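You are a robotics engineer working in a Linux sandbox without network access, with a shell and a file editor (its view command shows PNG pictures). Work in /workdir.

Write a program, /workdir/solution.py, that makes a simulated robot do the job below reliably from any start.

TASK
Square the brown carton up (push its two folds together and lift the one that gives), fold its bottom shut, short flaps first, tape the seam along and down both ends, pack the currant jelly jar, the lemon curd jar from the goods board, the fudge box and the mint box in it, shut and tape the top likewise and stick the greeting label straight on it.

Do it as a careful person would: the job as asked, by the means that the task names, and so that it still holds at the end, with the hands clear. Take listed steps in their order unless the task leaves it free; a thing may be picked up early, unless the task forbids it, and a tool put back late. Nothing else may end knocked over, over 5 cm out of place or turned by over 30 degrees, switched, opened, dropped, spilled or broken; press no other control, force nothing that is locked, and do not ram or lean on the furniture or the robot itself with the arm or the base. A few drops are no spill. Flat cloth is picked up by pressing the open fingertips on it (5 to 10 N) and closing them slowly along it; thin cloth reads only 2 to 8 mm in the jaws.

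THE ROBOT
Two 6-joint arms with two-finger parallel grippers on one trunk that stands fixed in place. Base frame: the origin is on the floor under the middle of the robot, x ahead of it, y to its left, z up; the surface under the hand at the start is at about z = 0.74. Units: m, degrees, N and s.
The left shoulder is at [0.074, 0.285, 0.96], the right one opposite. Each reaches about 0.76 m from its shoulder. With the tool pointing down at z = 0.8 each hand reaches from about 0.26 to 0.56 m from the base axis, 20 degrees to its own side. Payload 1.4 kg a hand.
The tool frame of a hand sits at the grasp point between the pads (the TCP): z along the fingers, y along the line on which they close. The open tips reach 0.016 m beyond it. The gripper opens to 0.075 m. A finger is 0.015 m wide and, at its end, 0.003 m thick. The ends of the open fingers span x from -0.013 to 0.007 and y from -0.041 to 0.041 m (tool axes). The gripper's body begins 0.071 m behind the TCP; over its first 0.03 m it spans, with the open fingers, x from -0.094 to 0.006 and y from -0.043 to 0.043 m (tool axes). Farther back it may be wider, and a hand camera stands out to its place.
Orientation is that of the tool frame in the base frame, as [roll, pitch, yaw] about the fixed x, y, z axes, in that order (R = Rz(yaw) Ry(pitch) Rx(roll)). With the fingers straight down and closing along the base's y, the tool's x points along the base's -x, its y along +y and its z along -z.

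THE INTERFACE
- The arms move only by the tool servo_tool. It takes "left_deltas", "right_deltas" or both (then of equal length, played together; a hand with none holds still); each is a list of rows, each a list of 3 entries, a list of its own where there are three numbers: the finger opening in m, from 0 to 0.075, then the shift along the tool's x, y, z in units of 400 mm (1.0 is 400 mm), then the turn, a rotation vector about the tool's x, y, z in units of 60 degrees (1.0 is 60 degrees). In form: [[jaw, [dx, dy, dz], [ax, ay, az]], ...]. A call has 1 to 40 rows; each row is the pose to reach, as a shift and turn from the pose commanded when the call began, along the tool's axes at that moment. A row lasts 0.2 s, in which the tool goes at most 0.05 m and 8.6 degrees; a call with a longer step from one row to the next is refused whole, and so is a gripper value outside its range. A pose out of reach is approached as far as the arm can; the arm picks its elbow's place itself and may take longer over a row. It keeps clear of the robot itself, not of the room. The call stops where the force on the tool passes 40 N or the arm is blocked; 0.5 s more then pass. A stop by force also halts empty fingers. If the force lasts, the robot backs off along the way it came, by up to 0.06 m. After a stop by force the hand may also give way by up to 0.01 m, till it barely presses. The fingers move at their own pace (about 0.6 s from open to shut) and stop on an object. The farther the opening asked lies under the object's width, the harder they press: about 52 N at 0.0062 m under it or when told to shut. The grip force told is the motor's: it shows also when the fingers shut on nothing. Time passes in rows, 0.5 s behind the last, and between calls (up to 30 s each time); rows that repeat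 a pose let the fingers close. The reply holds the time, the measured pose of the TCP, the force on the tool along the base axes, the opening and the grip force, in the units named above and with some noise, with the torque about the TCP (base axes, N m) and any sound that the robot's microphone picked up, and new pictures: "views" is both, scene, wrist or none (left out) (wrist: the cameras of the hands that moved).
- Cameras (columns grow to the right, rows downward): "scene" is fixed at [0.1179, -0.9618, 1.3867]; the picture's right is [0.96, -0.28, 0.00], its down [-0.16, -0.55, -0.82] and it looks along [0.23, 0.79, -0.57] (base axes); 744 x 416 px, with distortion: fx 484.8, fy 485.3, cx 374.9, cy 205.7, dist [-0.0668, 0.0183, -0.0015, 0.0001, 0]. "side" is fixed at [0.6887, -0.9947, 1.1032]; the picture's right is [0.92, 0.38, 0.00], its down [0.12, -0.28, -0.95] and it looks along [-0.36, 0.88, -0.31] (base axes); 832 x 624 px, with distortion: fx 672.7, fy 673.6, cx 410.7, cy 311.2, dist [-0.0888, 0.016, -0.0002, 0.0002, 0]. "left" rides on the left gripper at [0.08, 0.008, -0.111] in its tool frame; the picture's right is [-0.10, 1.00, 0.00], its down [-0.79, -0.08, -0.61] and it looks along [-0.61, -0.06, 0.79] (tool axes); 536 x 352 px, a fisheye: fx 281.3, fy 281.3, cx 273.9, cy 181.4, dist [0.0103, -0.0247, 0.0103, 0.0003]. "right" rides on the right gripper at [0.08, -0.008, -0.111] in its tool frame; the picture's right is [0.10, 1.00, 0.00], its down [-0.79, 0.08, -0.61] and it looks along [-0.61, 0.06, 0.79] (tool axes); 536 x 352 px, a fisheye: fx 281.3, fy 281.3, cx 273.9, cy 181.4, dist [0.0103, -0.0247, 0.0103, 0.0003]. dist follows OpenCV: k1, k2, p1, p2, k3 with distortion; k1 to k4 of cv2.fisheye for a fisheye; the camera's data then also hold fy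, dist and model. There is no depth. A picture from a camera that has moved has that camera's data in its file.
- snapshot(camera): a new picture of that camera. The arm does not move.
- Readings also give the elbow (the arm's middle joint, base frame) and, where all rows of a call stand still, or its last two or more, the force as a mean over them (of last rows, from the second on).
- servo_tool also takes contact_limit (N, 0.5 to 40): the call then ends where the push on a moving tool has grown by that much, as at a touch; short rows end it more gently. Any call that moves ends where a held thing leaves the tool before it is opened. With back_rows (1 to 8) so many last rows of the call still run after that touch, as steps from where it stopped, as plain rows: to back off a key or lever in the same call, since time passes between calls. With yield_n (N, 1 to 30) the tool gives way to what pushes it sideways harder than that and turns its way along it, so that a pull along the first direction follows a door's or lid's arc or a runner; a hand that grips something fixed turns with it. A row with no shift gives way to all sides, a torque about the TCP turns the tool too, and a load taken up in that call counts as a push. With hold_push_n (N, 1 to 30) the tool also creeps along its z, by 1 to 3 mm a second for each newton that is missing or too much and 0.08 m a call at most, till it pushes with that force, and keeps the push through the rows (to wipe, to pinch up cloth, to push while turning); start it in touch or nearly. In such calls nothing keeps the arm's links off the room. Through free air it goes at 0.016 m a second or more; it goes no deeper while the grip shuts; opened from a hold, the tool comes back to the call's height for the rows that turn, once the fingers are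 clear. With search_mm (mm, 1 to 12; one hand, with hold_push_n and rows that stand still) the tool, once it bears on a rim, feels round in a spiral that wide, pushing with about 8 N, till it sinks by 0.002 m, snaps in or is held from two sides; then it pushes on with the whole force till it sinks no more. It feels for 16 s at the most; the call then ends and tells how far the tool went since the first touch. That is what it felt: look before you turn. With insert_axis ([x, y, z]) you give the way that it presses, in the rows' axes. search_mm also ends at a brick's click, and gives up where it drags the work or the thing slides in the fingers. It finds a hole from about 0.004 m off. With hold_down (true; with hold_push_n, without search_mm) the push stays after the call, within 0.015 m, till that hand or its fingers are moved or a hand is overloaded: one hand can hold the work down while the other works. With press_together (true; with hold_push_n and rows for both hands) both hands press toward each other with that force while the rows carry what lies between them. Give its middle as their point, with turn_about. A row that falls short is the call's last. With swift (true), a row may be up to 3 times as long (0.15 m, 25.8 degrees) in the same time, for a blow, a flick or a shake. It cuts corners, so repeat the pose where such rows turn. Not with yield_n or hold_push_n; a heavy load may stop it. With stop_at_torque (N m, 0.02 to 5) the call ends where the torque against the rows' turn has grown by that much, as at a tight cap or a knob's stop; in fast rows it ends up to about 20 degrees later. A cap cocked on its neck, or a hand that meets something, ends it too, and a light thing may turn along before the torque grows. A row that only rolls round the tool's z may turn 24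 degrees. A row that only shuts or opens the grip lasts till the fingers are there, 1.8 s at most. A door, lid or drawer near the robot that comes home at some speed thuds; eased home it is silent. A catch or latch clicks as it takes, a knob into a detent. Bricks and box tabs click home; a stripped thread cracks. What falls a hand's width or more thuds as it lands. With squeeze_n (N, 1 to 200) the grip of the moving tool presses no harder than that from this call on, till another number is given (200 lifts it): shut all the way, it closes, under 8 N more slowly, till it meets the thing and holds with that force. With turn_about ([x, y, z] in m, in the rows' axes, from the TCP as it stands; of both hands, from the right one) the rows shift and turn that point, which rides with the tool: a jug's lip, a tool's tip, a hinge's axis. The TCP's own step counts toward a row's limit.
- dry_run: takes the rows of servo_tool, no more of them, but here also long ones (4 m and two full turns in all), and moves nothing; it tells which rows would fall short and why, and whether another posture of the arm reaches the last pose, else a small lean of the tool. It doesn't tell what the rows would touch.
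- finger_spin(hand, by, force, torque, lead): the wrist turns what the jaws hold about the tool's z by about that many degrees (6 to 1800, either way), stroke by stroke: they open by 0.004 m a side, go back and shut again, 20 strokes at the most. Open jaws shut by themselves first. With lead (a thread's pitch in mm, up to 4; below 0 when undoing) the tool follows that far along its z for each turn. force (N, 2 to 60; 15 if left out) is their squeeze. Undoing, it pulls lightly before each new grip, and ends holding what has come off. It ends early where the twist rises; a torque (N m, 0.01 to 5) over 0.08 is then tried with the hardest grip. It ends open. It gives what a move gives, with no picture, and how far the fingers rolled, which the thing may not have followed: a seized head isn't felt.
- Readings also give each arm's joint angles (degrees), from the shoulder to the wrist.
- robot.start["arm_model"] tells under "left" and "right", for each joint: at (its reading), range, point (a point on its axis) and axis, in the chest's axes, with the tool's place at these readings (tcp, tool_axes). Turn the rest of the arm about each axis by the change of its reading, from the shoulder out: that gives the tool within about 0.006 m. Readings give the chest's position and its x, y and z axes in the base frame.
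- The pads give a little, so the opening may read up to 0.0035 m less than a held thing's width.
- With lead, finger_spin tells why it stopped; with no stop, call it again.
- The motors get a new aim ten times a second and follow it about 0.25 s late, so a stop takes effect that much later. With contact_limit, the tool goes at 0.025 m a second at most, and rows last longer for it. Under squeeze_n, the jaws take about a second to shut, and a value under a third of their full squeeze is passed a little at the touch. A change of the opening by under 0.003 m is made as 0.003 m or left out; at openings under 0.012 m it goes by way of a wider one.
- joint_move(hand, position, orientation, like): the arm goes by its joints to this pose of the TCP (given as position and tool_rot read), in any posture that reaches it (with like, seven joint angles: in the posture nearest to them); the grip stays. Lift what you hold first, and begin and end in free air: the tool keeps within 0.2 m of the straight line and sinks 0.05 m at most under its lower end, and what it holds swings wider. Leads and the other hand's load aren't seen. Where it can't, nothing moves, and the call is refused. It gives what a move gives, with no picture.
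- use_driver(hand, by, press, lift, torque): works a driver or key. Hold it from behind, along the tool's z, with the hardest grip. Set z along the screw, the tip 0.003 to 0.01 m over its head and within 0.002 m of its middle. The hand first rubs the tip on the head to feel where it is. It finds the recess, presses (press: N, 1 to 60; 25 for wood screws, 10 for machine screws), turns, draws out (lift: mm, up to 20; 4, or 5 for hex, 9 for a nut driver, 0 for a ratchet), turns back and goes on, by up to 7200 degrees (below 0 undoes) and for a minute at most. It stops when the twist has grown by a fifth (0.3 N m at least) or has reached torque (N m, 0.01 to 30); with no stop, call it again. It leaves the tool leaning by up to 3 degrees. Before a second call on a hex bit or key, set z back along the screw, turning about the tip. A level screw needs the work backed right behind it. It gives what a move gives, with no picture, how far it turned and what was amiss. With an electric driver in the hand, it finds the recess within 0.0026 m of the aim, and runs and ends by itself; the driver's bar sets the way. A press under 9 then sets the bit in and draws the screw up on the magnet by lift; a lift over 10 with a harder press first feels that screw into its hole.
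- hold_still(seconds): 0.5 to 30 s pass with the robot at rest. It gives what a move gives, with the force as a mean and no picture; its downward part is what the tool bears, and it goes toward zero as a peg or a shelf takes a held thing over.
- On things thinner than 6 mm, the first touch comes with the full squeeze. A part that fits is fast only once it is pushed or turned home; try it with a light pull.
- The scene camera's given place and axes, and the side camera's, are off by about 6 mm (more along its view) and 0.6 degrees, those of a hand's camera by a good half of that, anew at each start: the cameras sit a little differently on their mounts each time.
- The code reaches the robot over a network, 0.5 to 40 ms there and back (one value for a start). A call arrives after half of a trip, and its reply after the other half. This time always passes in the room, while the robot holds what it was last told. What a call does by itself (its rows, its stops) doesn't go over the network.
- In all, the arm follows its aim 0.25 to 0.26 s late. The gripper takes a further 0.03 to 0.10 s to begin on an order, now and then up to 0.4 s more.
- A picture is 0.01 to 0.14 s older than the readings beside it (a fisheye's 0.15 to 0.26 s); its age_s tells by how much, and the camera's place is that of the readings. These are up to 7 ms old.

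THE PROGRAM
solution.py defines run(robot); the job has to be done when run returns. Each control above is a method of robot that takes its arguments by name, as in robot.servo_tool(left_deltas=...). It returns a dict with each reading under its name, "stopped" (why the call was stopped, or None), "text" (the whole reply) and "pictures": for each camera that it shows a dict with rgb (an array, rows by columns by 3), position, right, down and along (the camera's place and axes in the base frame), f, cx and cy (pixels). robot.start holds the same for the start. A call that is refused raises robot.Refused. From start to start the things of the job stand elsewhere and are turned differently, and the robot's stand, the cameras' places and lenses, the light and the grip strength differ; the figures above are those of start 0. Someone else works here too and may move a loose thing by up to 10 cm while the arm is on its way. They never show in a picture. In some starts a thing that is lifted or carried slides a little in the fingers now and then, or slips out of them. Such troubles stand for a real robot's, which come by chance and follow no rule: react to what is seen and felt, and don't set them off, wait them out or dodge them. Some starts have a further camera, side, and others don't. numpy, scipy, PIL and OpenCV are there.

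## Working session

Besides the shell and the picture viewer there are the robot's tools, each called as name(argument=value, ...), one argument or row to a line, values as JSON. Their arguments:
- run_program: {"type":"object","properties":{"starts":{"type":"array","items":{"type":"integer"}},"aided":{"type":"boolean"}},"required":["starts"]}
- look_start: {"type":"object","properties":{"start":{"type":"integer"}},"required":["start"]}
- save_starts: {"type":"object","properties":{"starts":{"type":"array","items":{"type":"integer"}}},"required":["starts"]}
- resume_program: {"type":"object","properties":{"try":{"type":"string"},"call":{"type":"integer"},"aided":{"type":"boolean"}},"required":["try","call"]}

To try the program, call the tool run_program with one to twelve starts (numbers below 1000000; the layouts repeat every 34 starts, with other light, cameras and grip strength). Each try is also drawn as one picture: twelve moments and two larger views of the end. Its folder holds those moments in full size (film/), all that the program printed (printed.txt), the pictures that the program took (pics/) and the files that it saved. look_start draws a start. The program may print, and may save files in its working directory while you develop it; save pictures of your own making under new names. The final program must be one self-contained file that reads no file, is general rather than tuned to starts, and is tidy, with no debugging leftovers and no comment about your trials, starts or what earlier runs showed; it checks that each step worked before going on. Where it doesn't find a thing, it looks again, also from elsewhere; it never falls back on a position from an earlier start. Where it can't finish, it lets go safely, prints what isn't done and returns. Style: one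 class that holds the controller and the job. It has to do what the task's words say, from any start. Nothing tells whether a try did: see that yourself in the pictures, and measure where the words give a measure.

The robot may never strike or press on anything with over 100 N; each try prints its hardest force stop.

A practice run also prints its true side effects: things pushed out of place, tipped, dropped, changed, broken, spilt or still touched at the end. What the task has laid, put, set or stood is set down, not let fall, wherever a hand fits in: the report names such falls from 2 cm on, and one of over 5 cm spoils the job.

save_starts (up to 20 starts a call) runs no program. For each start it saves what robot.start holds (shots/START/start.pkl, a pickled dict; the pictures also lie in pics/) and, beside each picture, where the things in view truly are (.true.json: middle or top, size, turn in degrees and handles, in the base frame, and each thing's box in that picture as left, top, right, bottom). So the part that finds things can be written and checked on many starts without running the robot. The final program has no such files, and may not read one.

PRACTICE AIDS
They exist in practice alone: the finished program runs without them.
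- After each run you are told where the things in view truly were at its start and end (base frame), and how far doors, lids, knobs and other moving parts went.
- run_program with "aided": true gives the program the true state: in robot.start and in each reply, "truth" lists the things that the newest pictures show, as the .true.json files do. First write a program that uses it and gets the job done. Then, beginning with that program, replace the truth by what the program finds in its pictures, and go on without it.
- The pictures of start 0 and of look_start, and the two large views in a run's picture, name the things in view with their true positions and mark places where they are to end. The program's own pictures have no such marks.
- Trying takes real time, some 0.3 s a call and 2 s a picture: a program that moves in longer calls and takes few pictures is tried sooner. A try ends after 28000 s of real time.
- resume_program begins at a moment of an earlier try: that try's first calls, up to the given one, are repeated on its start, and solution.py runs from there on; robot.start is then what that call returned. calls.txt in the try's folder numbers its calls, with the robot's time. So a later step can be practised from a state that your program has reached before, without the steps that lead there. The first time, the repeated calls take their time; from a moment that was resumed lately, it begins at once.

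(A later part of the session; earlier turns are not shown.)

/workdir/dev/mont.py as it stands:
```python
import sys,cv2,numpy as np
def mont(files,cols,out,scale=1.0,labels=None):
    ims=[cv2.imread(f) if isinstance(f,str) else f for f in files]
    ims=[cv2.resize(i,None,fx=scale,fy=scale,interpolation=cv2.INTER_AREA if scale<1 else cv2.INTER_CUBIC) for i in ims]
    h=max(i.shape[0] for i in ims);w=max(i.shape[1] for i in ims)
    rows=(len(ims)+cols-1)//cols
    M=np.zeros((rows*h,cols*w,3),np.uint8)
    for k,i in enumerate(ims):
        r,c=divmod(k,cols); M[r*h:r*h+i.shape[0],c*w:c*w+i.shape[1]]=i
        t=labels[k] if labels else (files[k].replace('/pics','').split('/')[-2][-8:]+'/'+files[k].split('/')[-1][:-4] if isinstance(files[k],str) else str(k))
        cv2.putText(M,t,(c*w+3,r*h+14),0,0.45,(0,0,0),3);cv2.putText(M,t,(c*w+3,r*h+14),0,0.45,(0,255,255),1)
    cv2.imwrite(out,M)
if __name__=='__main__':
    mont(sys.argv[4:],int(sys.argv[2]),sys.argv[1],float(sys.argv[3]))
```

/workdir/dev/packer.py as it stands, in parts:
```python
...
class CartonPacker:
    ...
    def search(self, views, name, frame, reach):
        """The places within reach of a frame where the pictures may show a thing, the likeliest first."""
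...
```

```bash
cd /workdir; cat src/60_see.py src/70_square.py
```

```text
    # ------------------------------------------------------------------ the carton's shape

    @staticmethod
    def wall(side, shear):
        """A wall's frame (x along it, y outward, z toward the top) in the carton's, and its length."""
        sign, slant = 1 if side in ("front", "right") else -1, spin(2, shear)
        if side in ("front", "back"):
            middle, out, length = sign * WIDTH / 2 * slant[:, 1], sign * EY, LENGTH
        else:
            middle, out, length = sign * LENGTH / 2 * EX, sign * slant[:, 0], WIDTH
        return pose(middle + CARD / 2 * out, np.stack([np.cross(out, UP), out, UP], 1)), length

    def flap(self, end, side, angle, shear):
        """A flap's frame (x along its hinge, y outward, z toward its rim) in the carton's."""
        wall = self.wall(side, shear)[0] @ pose(matrix=spin(1, 90 - 90 * ENDS[end]))
        return wall @ pose(HINGE[side] * UP, spin(0, angle))

    def plates(self, shear, bends):
        """The carton's walls and flaps by name, in its own frame."""
        plates = {}
        for side in HINGE:
            wall, length = self.wall(side, shear)
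            unbent = [ENDS[end] for end in ENDS if abs(bends[end, side]) < 15]
            plates[side] = block(wall, [length, CARD, 2 * HINGE[side]], 0, unbent)
            for end in ENDS:
                middle = self.flap(end, side, bends[end, side], shear) @ pose(FLAP / 2 * UP)
                plates[f"{end} {side}"] = block(middle, [length - 0.004, CARD, FLAP], 0, [-1])
        return plates

    def lying(self, frame, shear=FLAT):
        """The carton's frame when it lies on its front wall, with the seam along a frame's x."""
        height = TABLE + CARD + WIDTH / 2 * np.cos(np.radians(shear))
        return pose(np.r_[frame[:2, 3], height], spin(2, heading(frame[:3, 0])) @ spin(0, -90))

    @staticmethod
    def resting(frame):
        """The frame in which the open carton comes to rest when it falls from a frame."""
        axis = np.abs(frame[2, :3]).argmax()
        turn = Rotation.align_vectors([UP], [np.sign(frame[2, axis]) * frame[:3, axis]])[0].as_matrix()
        height = (LENGTH / 2 + CARD, WIDTH / 2 + CARD, RIM)[axis]
        return pose(np.r_[frame[:2, 3], TABLE + height], turn @ frame[:3, :3])

    def agreement(self, views, parts, others=(), blur=0.001):
        """How much of the outline of some parts the pictures show."""
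        points, ways = self.outline(parts)
        total = 0.0
        for view in views:
            seen, across = self.sighted(view, points, ways, list(parts) + list(others) + self.occluders("carton"))
            if seen.any():
                total += (self.support(view, points[None, seen], across, blur) - 0.1).sum()
        return total

    def sheared(self, frame, shear):
        """The carton's frame at another shear; a carton that lies keeps its lowest wall in place."""
        moved = (spin(2, self.shear) - spin(2, shear))[:, 1] * WIDTH / 2
        return frame @ pose(moved * np.round(-frame[2, 1]))

    def size_up(self, views, frame, reach=0.005, slack=0, flaps=()):
        """Fit the carton's place, its shear within some slack and some flaps' bends: its frame and how well it fits."""
        def fitted(shear, finest):
            parts = list(self.plates(shear, self.bends).values())
            return self.match(views, "carton", parts, self.sheared(frame, shear), reach, 400 * reach, finest) + (shear,)

        for step, finest in ((7, 0.011), (2, 0.003)):
            shears = np.unique(np.clip(self.shear + step * np.arange(-(slack // step), slack // step + 1), -45, FLAT))
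            frame, fit, self.shear = max((fitted(shear, finest) for shear in shears), key=lambda found: found[1])
            reach, slack = min(reach, 0.006), min(slack, 4)
            for key in flaps:
                name = " ".join(key)
                others = self.posed([p for k, p in self.plates(self.shear, self.bends).items() if k != name], frame)
                angles = np.arange(-12, 100, 4) if step > 2 else self.bends[key] + np.arange(-5, 6)
                self.bends[key] = max(angles, key=lambda angle: self.agreement(
                    views, self.posed([self.plates(self.shear, {**self.bends, key: angle})[name]], frame), others,
                    0.0002 * step) - 0.03 * abs(angle - self.bends[key]))
        return fitted(self.shear, 0.0015)[:2]

    def recognise(self, views, guesses, slack, flaps):
        """Take the carton's place and shape from pictures, near one of some frames if need be; False if unsure."""
        shape = self.shear, self.bends

        def sized_up(frame, reach):
            self.shear, self.bends = shape[0], dict(shape[1])
            return self.size_up(views, frame, reach, slack, flaps) + (self.shear, self.bends)

        found = [sized_up(guesses[0], 0.025)]
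        if found[0][1] < SURE + 0.15:
            shears = shape[0] + np.array([0, -12, 12] if slack else [0])
            shapes = [list(self.plates(shear, shape[1]).values()) for shear in shears]
            places = [self.match(views, "carton", parts, at, 0.015, 6, 0.016) for guess in guesses for parts in shapes
                      for at, _ in self.likely_places(views, parts, guess, 0.15, 90)[:8]]
            found += [sized_up(at, 0.015) for at, _ in sorted(places, key=lambda pair: -pair[1])[:3]]
        frame, fit, self.shear, self.bends = max(found, key=lambda entry: entry[1])
        sure = fit > SURE - 0.08 * (np.abs(frame - guesses[0]) < [0.09, 0.09, 0.09, 0.015]).all()
        if sure:
            self.note("carton", frame)
        else:
            self.shear, self.bends = shape
        return sure

    def inspect(self, expected, slack=0, flaps=(), otherwise=()):
        """Measure the carton from fresh pictures; it may have slid, tipped or been moved."""
        views = []
        self.note("carton", expected)
        for attempt in range(3):
            for hand in (h for h in HANDS if self.load[h] is None):
                views.append(self.lookout(hand, expected[:3, 3], 0.35 + 0.03 * attempt, 54, views, 27))
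            views += [self.snap("scene")] if attempt == 1 else []
            if self.recognise(views, [expected, *otherwise], slack + 21 * attempt * (slack > 0), flaps):
                return
        raise RuntimeError("the carton is not as it should be")

    # ------------------------------------------------------------------ squaring up

    def ground(self, frame):
        """A frame on the table at a lying carton's left fold: x toward its right fold, y toward its top."""
        fold = place(frame, self.wall("front", self.shear)[0][:3, 3] - LENGTH / 2 * EX)
        return pose(np.r_[fold[:2], TABLE], spin(2, heading(frame[:3, 0])))

    @staticmethod
    def fold_arc(ground, angles):
        """Where a fingertip meets the right fold as the right wall is raised."""
        angles = np.asarray(angles, float)
        return place(ground, [LENGTH, -0.106, 0] + WIDTH * spin(1, -angles)[..., 0]) + 0.001 * UP

    def room(self, points, but=("carton",)):
        """Least distance of points [..., point] from the things on the table."""
        others = [box for name, box in self.obstacles.items() if not name.startswith(but + ("table",))]
        return np.min([self.distance(points, box).min(-1) for box in others], 0)

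    def plan_squaring(self, frame):
        """The left fingertip pins the strip of the front flap that sticks out, the right one swings the fold up."""
        ground = self.ground(frame)
        along, lean, tilt, roll = options([0.12, 0.1, 0.08], [36, 41], np.arange(-49, 22, 7), [0, 180])
        axes = spin(1, tilt) @ spin(0, lean) @ DOWN @ spin(2, roll)
        corner = np.c_[np.where(axes[:, 2, 0] < 0, 0.006, -0.005), 0.003 * np.sign(axes[:, 1, 1]), TIP + 0 * lean]
        pins = pose(np.outer(along, EX), axes) @ pose(-corner)
        steps = np.stack([ground @ shifted(pins, [0, y, 0.007]) for y in (-0.143, -0.123)], 1)
        swept = block(ground @ pose([0.13, 0.008, 0.08]), [0.46, 0.25, 0.16])
        stretch = np.maximum(70 - np.degrees(self.solve("left", steps[:, 1])[0][:, 2]), 0)
        cost = 0.03 * (0.12 - along) + 0.00003 * np.abs(tilt) + 0.0003 * (lean - 36) + 0.00012 * stretch
        pin, pin_worth = self.choose("left", steps, cost, 0.008, jaw=0, skip=FINGERTIPS, ignore=["carton"],
                                     other=False, extra=[swept])
        lean, tilt, roll = options([8, 16, 24], np.arange(-50, 51, 10), [90, -90])
        axes = ground[:3, :3] @ spin(0, tilt) @ spin(1, lean) @ DOWN @ spin(2, roll)
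        arc = self.fold_arc(ground, [2, 2, 45, 90, 133]) + np.outer([0.015, 0, 0, 0, 0], ground[:3, 0])
        swing, swing_worth = self.stance("right", arc, axes, 0.00002 * np.abs(tilt) + 0.0001 * np.abs(lean - 16), 0.008,
                                         ignore=["carton"], other=self.solve("left", steps[pin, 1])[0])
        return SimpleNamespace(pin=pins[pin], corner=corner[pin], swing=swing, worth=min(pin_worth, swing_worth))

    def squaring_place(self):
        """The nearest place for the flat carton at which it can be squared and then picked up."""
        frame = self.at["carton"]
        x, y, yaw = options(np.arange(-0.1, 0.17, 0.02), np.arange(-0.12, 0.13, 0.02), np.arange(-135, -74, 7.5))
        turn = wrap(yaw - heading(frame[:3, 0]))
        effort = np.r_[0, 0.03 + np.hypot(x, y) + 0.0015 * np.abs(turn)]
        moves, turn = np.vstack([0 * UP, np.c_[x, y, 0 * x]]), np.r_[0, turn]
        rim = lattice(np.linspace(-0.18, 0.18, 11), [0], np.linspace(-0.128, 0.128, 9))
        overbent = lattice([1 / 3, 2 / 3, 1], np.linspace(-0.12, 0.12, 7)) @ [[-0.1, -0.11, 0], [0, 0, 1]] - 0.18 * EX
        way = [pose(frame[:3, 3] + t * moves, spin(2, t * turn) @ frame[:3, :3]) for t in (0.25, 0.5, 0.75, 1)]
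        frames, first = way[-1], min(self.room(place(frame, rim)), 0.015)
        slack = np.min([self.room(place(part, rim)) - first for part in way]
                       + [self.room(place(frames, overbent)) - 0.012, frames[:, 0, 3] - self.edge - 0.12], 0)
        rated = []
        for k in np.argsort(effort - 10 * np.minimum(slack, 0))[:150]:
            worth = min(slack[k] + 0.006, self.plan_squaring(frames[k]).worth)
            if worth > 0:
                tube, shear, self.shear = self.sheared(frames[k], SPRUNG), self.shear, SPRUNG
                worth = min(worth, self.plan_carry(tube, self.work_places("bottom")).worth)
                self.shear = shear
            if worth > (0.004 if k else 0.001):
                return frames[k]
            rated.append((worth - 0.01 * effort[k], k))
        return frames[max(rated)[1]]

    def drag(self, target):
        """Slide the flat carton toward a frame under two pressing fingertips, turning it by 45 degrees at most."""
        frame = self.at["carton"]
        share = 45 / max(45, abs(wrap(heading(target[:3, 0]) - heading(frame[:3, 0]))))
        frames = [blend(frame, target, t) for t in np.linspace(0, share, 4)]
        spots = lattice(np.arange(-0.15, 0.16, 0.03), [-0.004], np.arange(-0.09, 0.1, 0.03))
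        ways = np.stack([place(f, spots) for f in frames], 1)
        strain = {h: (np.abs(np.linalg.norm((ways - self.base[h])[..., :2], axis=-1) - 0.42).max(1) ** 2
                      + np.maximum(0.33 - ways[..., 0].min(1), 0)) for h in HANDS}
        apart = (ways[:, None, :, 1] - ways[None, :, :, 1]).min(-1)
        chosen = np.argmin(strain["left"][:, None] + strain["right"] + np.maximum(0.17 - apart, 0))
        ways, tools, other = dict(zip(HANDS, ways[list(divmod(chosen, len(spots)))])), {}, False
        for hand in HANDS:
            axes, _ = self.stance(hand, ways[hand], cost=0.02 * STANCES[:, 2, 2], ignore=["carton"], other=other)
            tools[hand] = tip_at(ways[hand], axes)
            other = self.solve(hand, tools[hand])[0]
        self.make_way("left", tools["left"])
        for hand in HANDS:
            self.go(hand, shifted(tools[hand][0], 0.015 * UP), 0)
        self.line(*(tools[h][0] for h in HANDS), speed=0.02)
        self.lean(left=-7 * UP, right=-7 * UP)
        push = {h: [2.5 * unit(ways[h][k + 1] - ways[h][k] + 1e-9) - 7 * UP for k in (0, 1, 2, 2)] for h in HANDS}
        self.line(*(tools[h][1:] for h in HANDS), speed=0.04, push=push)
        self.lean(left=0 * UP, right=0 * UP)
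        self.line(*(shifted(self.aimed(h), 0.04 * UP) for h in HANDS))
        self.inspect(frames[-1])

    def pin_and_swing(self, lift):
        """Open the lying carton past square, so that its creases set; give up where it slips or does not give."""
        frame = self.at["carton"]
        plan, ground, start = self.plan_squaring(frame), self.ground(frame), 90 - self.shear
        right, top = ground[:3, 0], ground[:3, 1]

        def pin(y, z):
            return ground @ shifted(plan.pin, [0, y, z + lift])

        def fold(angles, away=0.0):
            return tip_at(self.fold_arc(ground, angles) + away * unit(2 * right + UP), plan.swing)

        self.make_way("right", fold(start))
        self.go("right", shifted(fold(start, 0.025), 0.03 * UP), 0)
        self.go("left", pin(-0.143, 0.022), 0)
        self.line(left=pin(-0.14, 0.007), speed=0.03)
        self.settle("left", within=0.001)
        self.line(left=pin(-0.118, 0.008), speed=0.02, hold=1)
        self.bearing["left"] = plan.corner
        self.line(left=pin(-0.118, 0.005 - lift), speed=0.02, push={"left": -3 * UP})
        pinning = 1.5 * top - 12 * UP
        self.lean(left=pinning)
        seen, fit = self.size_up([self.snap(h) for h in HANDS], shifted(frame, 0.003 * top), 0.01)
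        if fit > SURE:
            frame, ground = seen, self.ground(seen)
        self.line(right=shifted(fold(start), 0.012 * right), speed=0.04)
        self.settle("right")
        self.line(right=fold(start), speed=0.02)
        reached = start
        for angle in [start] + [a for a in (10, 20, 35, 55, 75, 95, 115, 133) if a > start + 4]:
            out, onward = (ground[:3, :3] @ spin(1, -angle)).T[[0, 2]]
            force = (np.interp(angle, [0, 90, 110], [-7, -3, 0]) * out
                     + np.interp(angle, [2, 20, 90], [0, 4, 3]) * onward)
            went = self.line([self.aimed("left")], [fold(angle)], speed=0.06, hold=3 if angle == start else 1,
                             push={"right": force, "left": pinning - (force @ right) * (right + 0.2 * top)})
            if not went or np.linalg.norm(self.miss("right")) > 0.03 or self.miss("right") @ out < -0.013:
                break
            reached = angle
        back = np.linspace(reached, max(reached - 48, start), 4)[1:]
        self.line(right=fold(back), speed=0.08, push={"right": [0 * UP] * 3})
        self.line(right=fold(back[-1], 0.04))
        self.lean(left=0 * UP)
        self.line(left=shifted(self.aimed("left"), 0.02 * UP - 0.015 * top), speed=0.05)
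        self.bearing["left"] = TIP * UP
        shear = min(self.shear, 148 - reached)
        frame, self.shear = self.sheared(frame, shear), shear
        self.inspect(frame, slack=21)

    def square(self):
        """Open the flat carton into a tube, pinning it a little higher or lower each time that it fails."""
        lifts = [0, -0.002, 0.002, -0.004]
        while self.shear >= 28:
            if not lifts:
                raise RuntimeError("the carton does not open")
            for stroke in range(5 if self.shear > 80 else 0):
                target = self.squaring_place()
                if np.abs(target - self.at["carton"]).max() < 0.001:
                    break
                self.drag(target)
            self.pin_and_swing(lifts.pop(0))
```

```bash
cd /workdir; grep -n -E "^\[(9[0-9]|1[0-4][0-9])\]|^   " runs/091_start80/log.txt | sed -n 1,90p | cut -c1-230; ls runs/091_start80/pics | sed -n 30,80p | tr '\n' ' '; ls runs/091_start80/film
```

```text
62:[90] 172s lookout:1212 l[383 -143 971] e[-0 -1 2] o4/1 r0 w0.0 
63:[92] 174s lookout:1212 r[405 -314 976] e[-1 -0 -2] o3/1 r0 w0.0 
64:[93] 174s pin_and_swing(2) [490 -225 815] -84 err [-3 1 -0] [-0 0 1] shear 17/17 fit 0.55 
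65:[93] 174s real 236 cpu 59 CK s1
66:[94] 184s rest:684 l[373 444 961] e[-2 -1 -2] o2/1 r0 w0.0 
67:[95] 189s take_flap:1580 r[342 -142 861] e[-1 -0 -0] o4/1 r0 w59.7 
68:[96] 191s take_flap:1582 r[378 -145 832] e[-1 -0 -1] o3/0 r0 w59.7 
69:[97] 196s take_flap:1585 r[384 -137 838] e[5 7 5] o8/2 r2 w3.1 
70:[98] 197s take_flap:1586 r[384 -137 838] e[5 7 5] o8/2 r2 w3.1 
71:[99] 198s carry:1617 r[379 -145 873] e[0 0 -0] o9/1 r1 w3.1 
72:[100] 204s carry:1618 r[462 -330 987] e[1 -2 3] o6/2 r1 w3.1 
73:[101] 206s carry:1620 r[465 -330 970] e[4 -2 6] o10/2 r1 w3.1 
74:[102] 207s leave:1604 r[462 -328 965] e[2 0 1] o7/1 r1 w35.1 
75:[103] 208s leave:1605 r[452 -333 1008] e[-0 1 -1] o6/1 r0 w35.1 
76:[104] 214s lookout:1212 l[407 -139 1044] e[-2 -0 1] o4/1 r0 w0.0 
77:[106] 217s lookout:1212 r[298 -274 1028] e[-0 -0 -1] o3/0 r0 w0.0 
78:[107] 217s carry(2) [428 -225 867] 134 err [-4 2 1] [0 -0 -0] shear 14/14 fit 0.70 
79:[107] 217s real 276 cpu 63 CK s2
80:[108] 224s rest:684 l[374 445 961] e[-1 0 -1] o2/1 r0 w0.0 
81:[109] 226s take_flap:1580 r[465 -324 1009] e[1 0 1] o2/0 r0 w30.0 
82:[110] 227s take_flap:1582 r[462 -324 967] e[-1 0 -3] o4/1 r1 w30.0 
83:[111] 228s take_flap:1586 r[463 -324 967] e[-1 0 -3] o5/1 r0 w2.3 
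84:[112] 230s crease:1704 r[503 -302 911] e[0 -0 -3] o27/6 r0 w2.3 F[3 1 6] q[-0 1 2 3 1 -0] 
85:[113] 233s crease:1705 r[501 -300 912] e[-1 1 -2] o44/10 r1 w2.3 F[1 -1 10] q[0 3 2 5 -5 0] 
86:[114] 234s crease:1710 r[438 -286 944] e[-2 -2 -3] o29/7 r1 w30.0 F[0 -4 4] q[0 2 1 2 -5 2] 
87:[115] 239s crease:1711 r[448 -292 935] e[7 -7 47] o67/7 r6 w32.0 F[-2 0 27] q[-0 7 5 -5 -1 -1] 
88:[117] 257s crease:1714 r[436 -281 952] e[-0 -3 6] o6/2 r2 w29.6 
89:[118] 263s lookout:1212 l[423 -129 1044] e[-2 -1 1] o4/1 r0 w0.0 
90:[120] 265s lookout:1212 r[316 -265 1027] e[-1 0 -2] o2/0 r0 w0.0 
91:[121] 265s fold(2) [418 -191 867] 126 err [-3 1 1] [-0 1 3] shear 9/8 fit 0.51 bl32/29
92:[122] 280s pinch:2117 l[499 -135 848] e[1 -1 1] o4/0 r0 w0.0 
93:[123] 283s pinch:2117 r[338 -249 846] e[-1 -1 -1] o4/1 r0 w0.0 
94:[124] 284s pinch:2119 l[482 -142 840] e[-1 2 -7] o9/1 r1 w0.0 r[351 -237 846] e[-2 0 -1] o5/1 r1 w0.0 
95:[125] 286s pinch:2120 l[479 -145 840] e[-4 -1 -7] o45/8 r1 w0.0 F[13 -1 0] q[3 -0 -0 3 -5 1] r[354 -237 846] e[1 0 -1] o34/7 r0 w0.0 F[-4 -4 -1] q[1 -0 -2 -5 -2 1] 
96:[126] 287s pinch:2124 l[470 -165 846] e[-8 -1 -1] o43/7 r2 w0.0 F[-0 7 0] q[3 -0 0 1 -4 1] r[351 -259 848] e[0 2 1] o29/6 r1 w0.0 F[-8 -0 0] q[0 0 -2 -4 -4 1] 
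97:[127] 288s pinch:2124 l[446 -201 855] e[-26 -15 8] o21/4 r4 w0.0 F[-7 7 1] q[1 1 -0 0 -3 1] r[354 -280 855] e[7 5 8] o16/4 r3 w0.0 F[-3 -1 -1] q[0 0 -1 -2 -2 1] 
98:[128] 290s pinch:2126 l[471 -189 851] e[-2 -4 4] o7/1 r1 w0.0 r[351 -284 851] e[4 1 4] o5/1 r1 w0.0 
99:[129] 291s pinch:2127 l[488 -174 850] e[1 -0 3] o5/1 r1 w0.0 r[333 -296 847] e[-1 0 -0] o2/0 r0 w0.0 
100:[130] 296s lookout:1212 l[409 -140 1042] e[-1 -1 -1] o8/1 r0 w0.0 
101:[132] 298s lookout:1212 r[298 -281 1028] e[-2 1 -0] o5/1 r0 w0.0 
102:[134] 302s lookout:1212 l[426 -91 1042] e[1 -0 -4] o6/1 r0 w0.0 
103:[136] 304s lookout:1212 r[272 -251 1051] e[-2 1 -0] o2/0 r0 w0.0 
104:[139] 312s lookout:1212 l[235 -75 973] e[1 0 -1] o3/1 r0 w0.0 
105:[141] 317s lookout:1212 r[296 -387 1043] e[-1 0 -2] o3/0 r1 w0.0 
106:[142] 317s shove(7) [410 -235 867] 129 err [-20 28 1] [0 -0 3] shear 9/31 fit 0.37 bl32/12 bf0/-4
107:[142] 317s TROUBLE folding its bottom RuntimeError('the carton is not as it should be') ['<lambda>:2375', 'fold:1793', 'bring:1643', 'shove:2143', 'inspect:41', 'inspect:1358']
108:[142] 317s real 382 cpu 87 CK trouble142
109:[143] 323s leave:1604 r[296 -386 1043] e[-1 0 -2] o2/0 r1 w0.0 
110:[144] 324s leave:1605 r[296 -387 1043] e[-0 0 -2] o2/0 r1 w0.0 
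111:[145] 325s leave:1604 l[235 -74 972] e[0 1 -1] o3/1 r0 w0.0 
112:[146] 326s leave:1605 l[235 -74 972] e[0 1 -2] o3/1 r0 w0.0 
113:[147] 329s rest:684 l[375 444 962] e[-0 -1 -1] o1/0 r0 w0.0 
114:[148] 333s rest:684 r[346 -498 962] e[-1 0 -1] o5/1 r0 w0.0 
115:[149] 339s lookout:1212 l[408 -138 1045] e[-1 1 2] o4/1 r0 w0.0 
125:   [162] stopped in row 23 (right hand): the force on the tool passed its limit at 40 N (the readings are from after the stop); the commanded pose is now the measured one [] [-0.8, 0.1, 0.1] [1.4, -0.5, 2.0]
222:   [281] None ['heard: rip'] [-0.8, 0.0, 8.1] [1.4, -0.1, -0.2]
225:   [283] None ['heard: rip, rip, rip'] [0.6, -0.1, 8.6] [1.9, -1.8, 3.8]
228:   [285] None ['heard: snap'] [-0.7, 0.6, 8.0] [-3.2, 1.6, -9.5]
245:   [301] None ['heard: rip'] [0.4, -0.1, 11.2] [2.4, -1.7, -6.8]
249:   [304] None ['heard: rip'] [-2.0, 1.7, 10.9] [4.8, -2.8, -3.7]
253:   [307] None ['heard: rip'] [-2.1, 1.7, 11.4] [2.8, -3.4, -5.5]
263:   [317] None ['heard: rip'] [-1.4, 0.4, 0.9] [-1.4, 0.0, -2.7]
266:   [319] None ['heard: rip, rip, rip, rip'] [-1.5, -0.7, 0.7] [1.2, -1.0, 1.2]
267:   [320] None ['heard: rip, rip, rip, rip, rip'] [-1.3, 0.5, 0.3] [2.2, -1.9, 1.3]
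277:   [329] None ['heard: rip'] [-3.9, 0.3, 10.3] [-3.7, 6.9, -1.1]
281:   [332] None ['heard: rip'] [3.5, -3.3, 12.1] [-2.3, 3.4, -4.2]
285:   [335] None ['heard: rip'] [4.0, -5.0, 13.2] [-0.8, 2.3, -3.5]
287:   [336] None ['heard: snap'] [4.3, -4.2, 12.0] [-3.9, 4.2, -6.4]
334:   [385] stopped in row 1 (left hand): the arm was blocked (hand on something outside); the commanded pose is now the measured one [] [0.0, 0.4, 0.2] [-0.2, -0.3, -0.2]
549:   [614] None ['heard: rip'] [-1.3, 0.5, 7.5] [-0.1, -0.1, -2.1]
552:   [616] None ['heard: rip, rip, rip'] [0.0, -0.4, 8.0] [1.2, -1.7, 1.8]
555:   [618] None ['heard: snap'] [-1.1, 1.9, 8.9] [-5.1, 2.2, -7.8]
568:   [631] None ['heard: rip'] [-5.3, 4.8, 12.6] [5.9, -4.1, -4.9]
572:   [634] None ['heard: rip'] [-4.7, 3.8, 12.8] [4.1, -2.7, -5.4]
576:   [637] None ['heard: rip'] [-1.5, 2.6, 12.2] [2.0, -3.3, -6.8]
586:   [646] None ['heard: rip'] [-3.1, 1.9, 0.7] [1.2, -0.4, 0.6]
589:   [648] None ['heard: rip, rip, rip, rip'] [-2.5, 0.6, 0.2] [3.0, -0.5, 3.7]
590:   [649] None ['heard: rip, rip, rip, rip, rip'] [-2.1, 0.6, -0.2] [0.8, -2.7, 1.4]
600:   [658] None ['heard: rip'] [-4.1, 0.4, 12.8] [-3.2, 2.3, -2.8]
604:   [661] None ['heard: rip'] [1.6, -1.6, 13.0] [-2.0, 5.3, -3.7]
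608:   [664] None ['heard: rip'] [-1.9, -0.3, 13.2] [-1.6, 3.1, 0.0]
610:   [665] None ['heard: snap'] [-0.8, -0.8, 13.1] [-2.8, 4.4, -5.6]
023_left.png 024_right.json 024_right.png 026_left.json 026_left.png 027_right.json 027_right.png 030_left.json 030_left.png 031_right.json 031_right.png 033_left.json 033_left.png 034_right.json 034_right.png 047_left.json 047_left.png 049_right.json 049_right.png 062_left.json 062_left.png 063_right.json 063_right.png 077_left.json 077_left.png 079_right.json 079_right.png 090_left.json 090_left.png 091_right.json 091_right.png 111_left.json 111_left.png 113_right.json 113_right.png 128_left.json 128_left.png 130_right.json 130_right.png 145_left.json 145_left.png 147_right.json 147_right.png 159_left.json 159_left.png 161_right.json 161_right.png 163_left.json 163_left.png 165_right.json 165_right.png 00_0s.png
01_70s.png
02_114s.png
03_166s.png
04_255s.png
05_412s.png
06_576s.png
07_898s.png
08_1057s.png
09_1237s.png
10_1523s.png
11_1685s.png
```

```bash
cd /workdir; sed -n 115,175p runs/091_start80/log.txt | cut -c1-230; python3 -c "
import sys;sys.path.insert(0,'dev')
from mont import mont
d='runs/091_start80/'
mont([d+'film/04_255s.png',d+'pics/111_left.png',d+'pics/113_right.png',d+'pics/128_left.png',d+'pics/130_right.png'],3,'tmp/a.png',1.0)
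"
```

```text
[149] 339s lookout:1212 l[408 -138 1045] e[-1 1 2] o4/1 r0 w0.0 
[151] 342s lookout:1212 r[295 -263 1029] e[-1 1 -0] o3/1 r0 w0.0 
[152] 342s recover(2) [424 -257 867] 125 err [-5 6 1] [0 -0 -1] shear 27/31 fit 0.58 bl11/12 bf0/-4
[153] 356s rest:684 l[375 444 962] e[-1 -0 -1] o1/1 r0 w0.0 
[154] 359s take_flap:1580 r[423 -336 1004] e[-1 -1 -2] o2/1 r0 w30.0 
[157] 364s take_flap:1582 r[425 -341 970] e[0 1 1] o3/0 r0 w30.0 
[158] 366s take_flap:1586 r[428 -334 975] e[4 8 6] o11/3 r3 w3.1 
[159] 367s crease:1704 r[486 -338 916] e[1 7 2] o49/11 r2 w2.3 F[1 -0 7] q[-0 2 2 6 0 -1] 
[160] 370s crease:1705 r[487 -335 916] e[2 9 2] o44/10 r2 w2.3 F[-2 1 14] q[-0 3 2 2 -6 -0] 
[161] 372s crease:1710 r[418 -305 942] e[-1 2 -4] o23/5 r1 w30.0 F[-2 -4 5] q[0 1 0 1 -5 2] 
   [162] stopped in row 23 (right hand): the force on the tool passed its limit at 40 N (the readings are from after the stop); the commanded pose is now the measured one [] [-0.8, 0.1, 0.1] [1.4, -0.5, 2.0]
[164] 379s crease:1711 r[442 -322 909] e[0 -0 0] o1/0 r0 w29.6 STOP None
[166] 396s crease:1714 r[417 -300 944] e[-1 -0 -2] o7/1 r0 w29.6 
[167] 401s lookout:1212 l[355 -162 1031] e[-1 0 2] o3/1 r0 w0.0 
[169] 403s lookout:1212 r[330 -330 1028] e[-1 2 -0] o2/0 r0 w0.0 
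[171] 410s lookout:1212 l[342 -150 1049] e[-1 -1 -4] o6/0 r1 w0.0 
[173] 412s lookout:1212 r[324 -359 1048] e[-1 1 0] o1/0 r0 w0.0 
[175] 412s fold(5) [435 -198 867] 106 err [-4 1 1] [-0 -0 -0] shear 11/11 fit 0.70 bl19/19
[176] 428s rest:684 l[373 445 959] e[-2 0 -3] o4/1 r0 w0.0 
[177] 432s take_flap:1580 r[460 -271 997] e[-1 1 -0] o3/0 r0 w40.2 
[178] 433s take_flap:1582 r[462 -284 959] e[-0 0 -3] o4/1 r1 w40.2 
[179] 435s take_flap:1586 r[461 -285 959] e[-1 -1 -2] o3/1 r0 w2.7 
[180] 436s carry:1617 r[462 -284 1004] e[-0 1 2] o2/0 r1 w2.3 
[181] 438s carry:1618 r[467 -304 980] e[-1 1 -1] o5/1 r0 w2.3 
[182] 439s carry:1620 r[467 -304 961] e[-1 1 -0] o4/1 r0 w2.3 
[183] 440s leave:1604 r[467 -304 961] e[-1 1 -1] o2/0 r0 w35.5 
[184] 441s leave:1605 r[461 -295 996] e[0 -1 -2] o7/1 r0 w35.5 
[185] 445s lookout:1212 l[368 -126 1031] e[-0 0 1] o3/1 r0 w0.0 
[187] 447s lookout:1212 r[316 -292 1035] e[-0 0 0] o4/1 r0 w0.0 
[188] 447s carry(2) [404 -239 867] 133 err [-4 1 1] [0 -0 -0] shear 12/12 fit 0.68 bl19/19
[189] 452s rest:684 l[374 445 962] e[-2 0 -0] o1/1 r0 w0.0 
[190] 454s take_flap:1580 r[423 -313 1003] e[0 1 0] o4/1 r0 w30.0 
[191] 456s take_flap:1582 r[429 -324 967] e[-0 0 0] o5/1 r0 w30.0 
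[192] 457s take_flap:1586 r[429 -325 966] e[0 0 -1] o4/1 r0 w2.7 
[193] 458s crease:1704 r[478 -316 914] e[1 1 -0] o35/8 r0 w2.7 F[-0 0 7] q[-0 2 2 3 -2 -0] 
[194] 461s crease:1705 r[478 -315 914] e[1 2 0] o42/9 r1 w2.7 F[1 -1 10] q[0 3 2 3 -6 1] 
[195] 462s crease:1710 r[414 -303 945] e[-1 -2 -1] o28/7 r1 w30.0 F[-1 -3 6] q[0 1 1 1 -6 2] 
[196] 467s crease:1711 r[411 -301 883] e[-4 1 -5] o13/1 r1 w29.3 F[-0 1 5] q[-0 1 1 -2 1 -1] 
[198] 485s crease:1714 r[410 -293 944] e[-1 1 -1] o6/1 r1 w29.6 
[199] 491s lookout:1212 l[403 -143 1044] e[-2 -0 1] o4/1 r0 w0.0 
[201] 493s lookout:1212 r[306 -315 1026] e[-1 -0 0] o1/0 r0 w0.0 
[202] 493s fold(2) [406 -228 867] 130 err [-4 1 1] [0 -0 0] shear 2/3 fit 0.78 bl89/87
[203] 500s rest:684 l[374 444 961] e[-1 -1 -1] o2/1 r0 w0.0 
[204] 502s take_flap:1580 r[337 -147 1009] e[-1 -1 1] o1/1 r0 w30.0 
[205] 503s take_flap:1582 r[337 -147 970] e[-0 -0 0] o1/1 r0 w30.0 
[206] 505s take_flap:1586 r[336 -147 970] e[-1 -0 -0] o1/0 r0 w2.3 
[207] 506s crease:1704 r[337 -146 914] e[-1 0 0] o30/7 r0 w2.3 F[3 1 9] q[-0 1 2 3 0 -0] 
[208] 509s crease:1705 r[340 -148 914] e[3 -1 -0] o34/7 r1 w2.3 F[-4 3 8] q[-0 2 0 -3 6 -3] 
[209] 511s crease:1710 r[367 -185 942] e[1 -2 -4] o26/5 r1 w30.0 F[0 1 4] q[-0 1 0 -3 5 -1] 
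[210] 515s crease:1711 r[363 -187 882] e[-2 -5 -6] o18/4 r1 w29.3 F[0 -1 3] q[0 1 1 2 -1 0] 
[212] 533s crease:1714 r[369 -189 945] e[-2 -0 -1] o6/1 r0 w29.6 
[213] 537s lookout:1212 l[334 -96 998] e[-1 -1 -1] o4/1 r0 w0.0 
[215] 539s lookout:1212 r[313 -287 1034] e[-1 0 -1] o3/0 r0 w0.0 
[216] 539s fold(2) [405 -222 867] 129 err [-4 1 1] [0 -0 0] shear 2/3 fit 0.83 bl89/78 br78/78
[217] 542s fold_long:1757 r[389 -234 959] e[-0 0 -0] o4/1 r0 w74.9 
[218] 544s fold_long:1760 r[387 -234 908] e[-3 0 -1] o10/2 r1 w74.9 F[0 -0 4] q[-0 1 1 0 -0 -0] 
[219] 548s take_flap:1580 l[391 -84 993] e[-0 1 -2] o4/1 r0 w30.0 
[221] 552s take_flap:1582 l[411 -108 972] e[-1 1 -1] o4/1 r0 w30.0 
[222] 553s take_flap:1586 l[411 -109 973] e[-1 -0 -0] o3/0 r0 w2.7 
[223] 554s fold_long:1771 l[427 -130 920] e[-1 -1 1] o50/9 r0 w2.7 F[-2 4 6] q[-0 2 1 6 0 0] 
[224] 557s fold_long:1772 l[426 -131 919] e[-2 -2 1] o52/9 r2 w2.7 F[-0 -0 6] q[0 2 2 5 0 -0] 
```

View /workdir/runs/091_start80/film/04_255s.png

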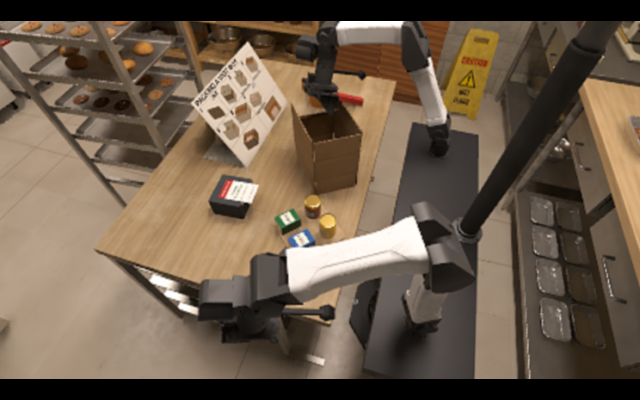

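```bash
cd /workdir; python3 - <<'E'
import glob,re
for f in sorted(glob.glob('runs/0[6-9]*_start*/log.txt')):
    L=open(f).read().split('\n')
    sh=None;out=[];n=0
    for i,l in enumerate(L):
        m=re.search(r'shear (-?\d+)/(-?\d+)',l)
        if m: sh=m.groups()
        if ' crease:' in l and i+3<len(L) and all(' crease:' in L[i+k] for k in (1,2,3)) and ' take_flap' in L[i-1]:
            g=lambda l:(re.search(r'([lr])\[.*?\] e\[(.*?)\] o(\d+)',l).groups(),re.search(r'F\[(.*?)\]',l).group(1) if 'F[' in l else '')
            out.append((sh,g(L[i+1]),g(L[i+3])))
    if out and abs(int(out[0][0][1]))>3: print(f[5:-8],out[0])
E
```

```text
Traceback (most recent call last):
  File "<stdin>", line 10, in <module>
  File "<stdin>", line 9, in <lambda>
AttributeError: 'NoneType' object has no attribute 'groups'
```

```bash
cd /workdir; python3 - <<'E'
import glob,re
for f in sorted(glob.glob('runs/0[5-9]*_start*/log.txt')):
    L=open(f).read().split('\n')
    sh=None;out=[];n=0
    for i,l in enumerate(L):
        m=re.search(r'shear (-?\d+)/(-?\d+)',l)
        if m: sh=m.groups()
        if ' crease:' in l and i+3<len(L) and all(' crease:' in L[i+k] for k in (1,2,3)) and ' take_flap' in L[i-1]:
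            g=lambda l:l.split(' ',3)[3][:60]
            out.append((sh,g(L[i+3])))
    if out and out[0][0] and abs(int(out[0][0][1]))>3: print(f[5:-8],out[0])
E
```

```text
071_start27 (('12', '13'), 'r[459 -216 889] e[0 -0 -4] r1 w29.4 ')
071_start3 (('16', '16'), 'r[453 -226 887] e[-1 -2 -6] r1 w29.4 ')
081_start34 (('9', '9'), 'r[383 -305 882] e[-5 2 -6] o10/1 r2 w29.4 ')
081_start36 (('12', '12'), 'r[453 -247 880] e[-5 2 -8] o13/2 r1 w29.4 ')
081_start39 (('17', '18'), 'r[444 -228 882] e[-3 -0 -6] o15/1 r1 w29.5 ')
081_start42 (('10', '11'), 'r[457 -194 886] e[-4 1 -2] o18/1 r1 w29.4 ')
082_start36 (('12', '13'), 'r[445 -248 880] e[-6 3 -8] o13/2 r2 w29.4 ')
082_start39 (('16', '17'), 'r[471 -264 930] e[39 -21 42] o76/15 r13 w31.0 ')
082_start42 (('14', '13'), 'r[491 -206 928] e[27 -20 40] o71/13 r10 w31.8 ')
082_start43 (('14', '14'), 'r[412 -342 884] e[-3 1 -4] o14/2 r1 w29.6 ')
084_start36 (('12', '13'), 'r[443 -244 882] e[-5 2 -6] o14/2 r2 w29.4 ')
084_start39 (('14', '14'), 'r[487 -250 928] e[35 -26 40] o74/15 r12 w31.6 ')
084_start42 (('12', '11'), 'r[459 -188 883] e[-5 1 -5] o15/2 r1 w29.5 ')
084_start43 (('11', '10'), 'r[421 -335 883] e[-4 1 -5] o14/2 r1 w29.6 ')
086_start52 (('10', '11'), 'r[458 -203 881] e[-3 -1 -7] o16/2 r1 w29.6 ')
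086_start65 (('16', '15'), 'r[504 -215 929] e[34 -24 41] o75/15 r12 w31.9 ')
086_start68 (('9', '10'), 'r[392 -307 883] e[-2 -0 -5] o12/2 r1 w29.4 ')
086_start78 (('19', '18'), 'r[439 -264 922] e[13 -18 34] o59/11 r7 w32.1 ')
087_start69 (('11', '10'), 'r[421 -285 882] e[-4 -1 -6] o13/2 r1 w29.5 F[-2 1 4] q[-0 1 ')
087_start71 (('14', '14'), 'r[447 -241 879] e[-4 1 -9] o11/1 r2 w29.7 F[1 1 3] q[-0 1 1 ')
087_start72 (('9', '9'), 'r[431 -230 881] e[-5 2 -7] o12/2 r2 w29.5 F[-1 1 2] q[-0 1 1')
087_start74 (('9', '10'), 'r[472 -274 924] e[37 -31 36] o72/16 r13 w31.7 F[-2 -4 18] q[')
091_start71 (('12', '13'), 'r[482 -273 921] e[29 -26 33] o64/14 r11 w33.2 F[-1 -3 17] q[')
091_start75 (('14', '15'), 'r[470 -203 881] e[-5 0 -7] o15/2 r2 w29.5 F[-1 1 4] q[-0 2 1')
091_start79 (('21', '20'), 'r[408 -255 884] e[-4 3 -4] o15/3 r1 w29.5 F[-1 1 6] q[-1 1 1')
091_start80 (('14', '14'), 'r[448 -292 935] e[7 -7 47] o67/7 r6 w32.0 F[-2 0 27] q[-0 7 ')
```

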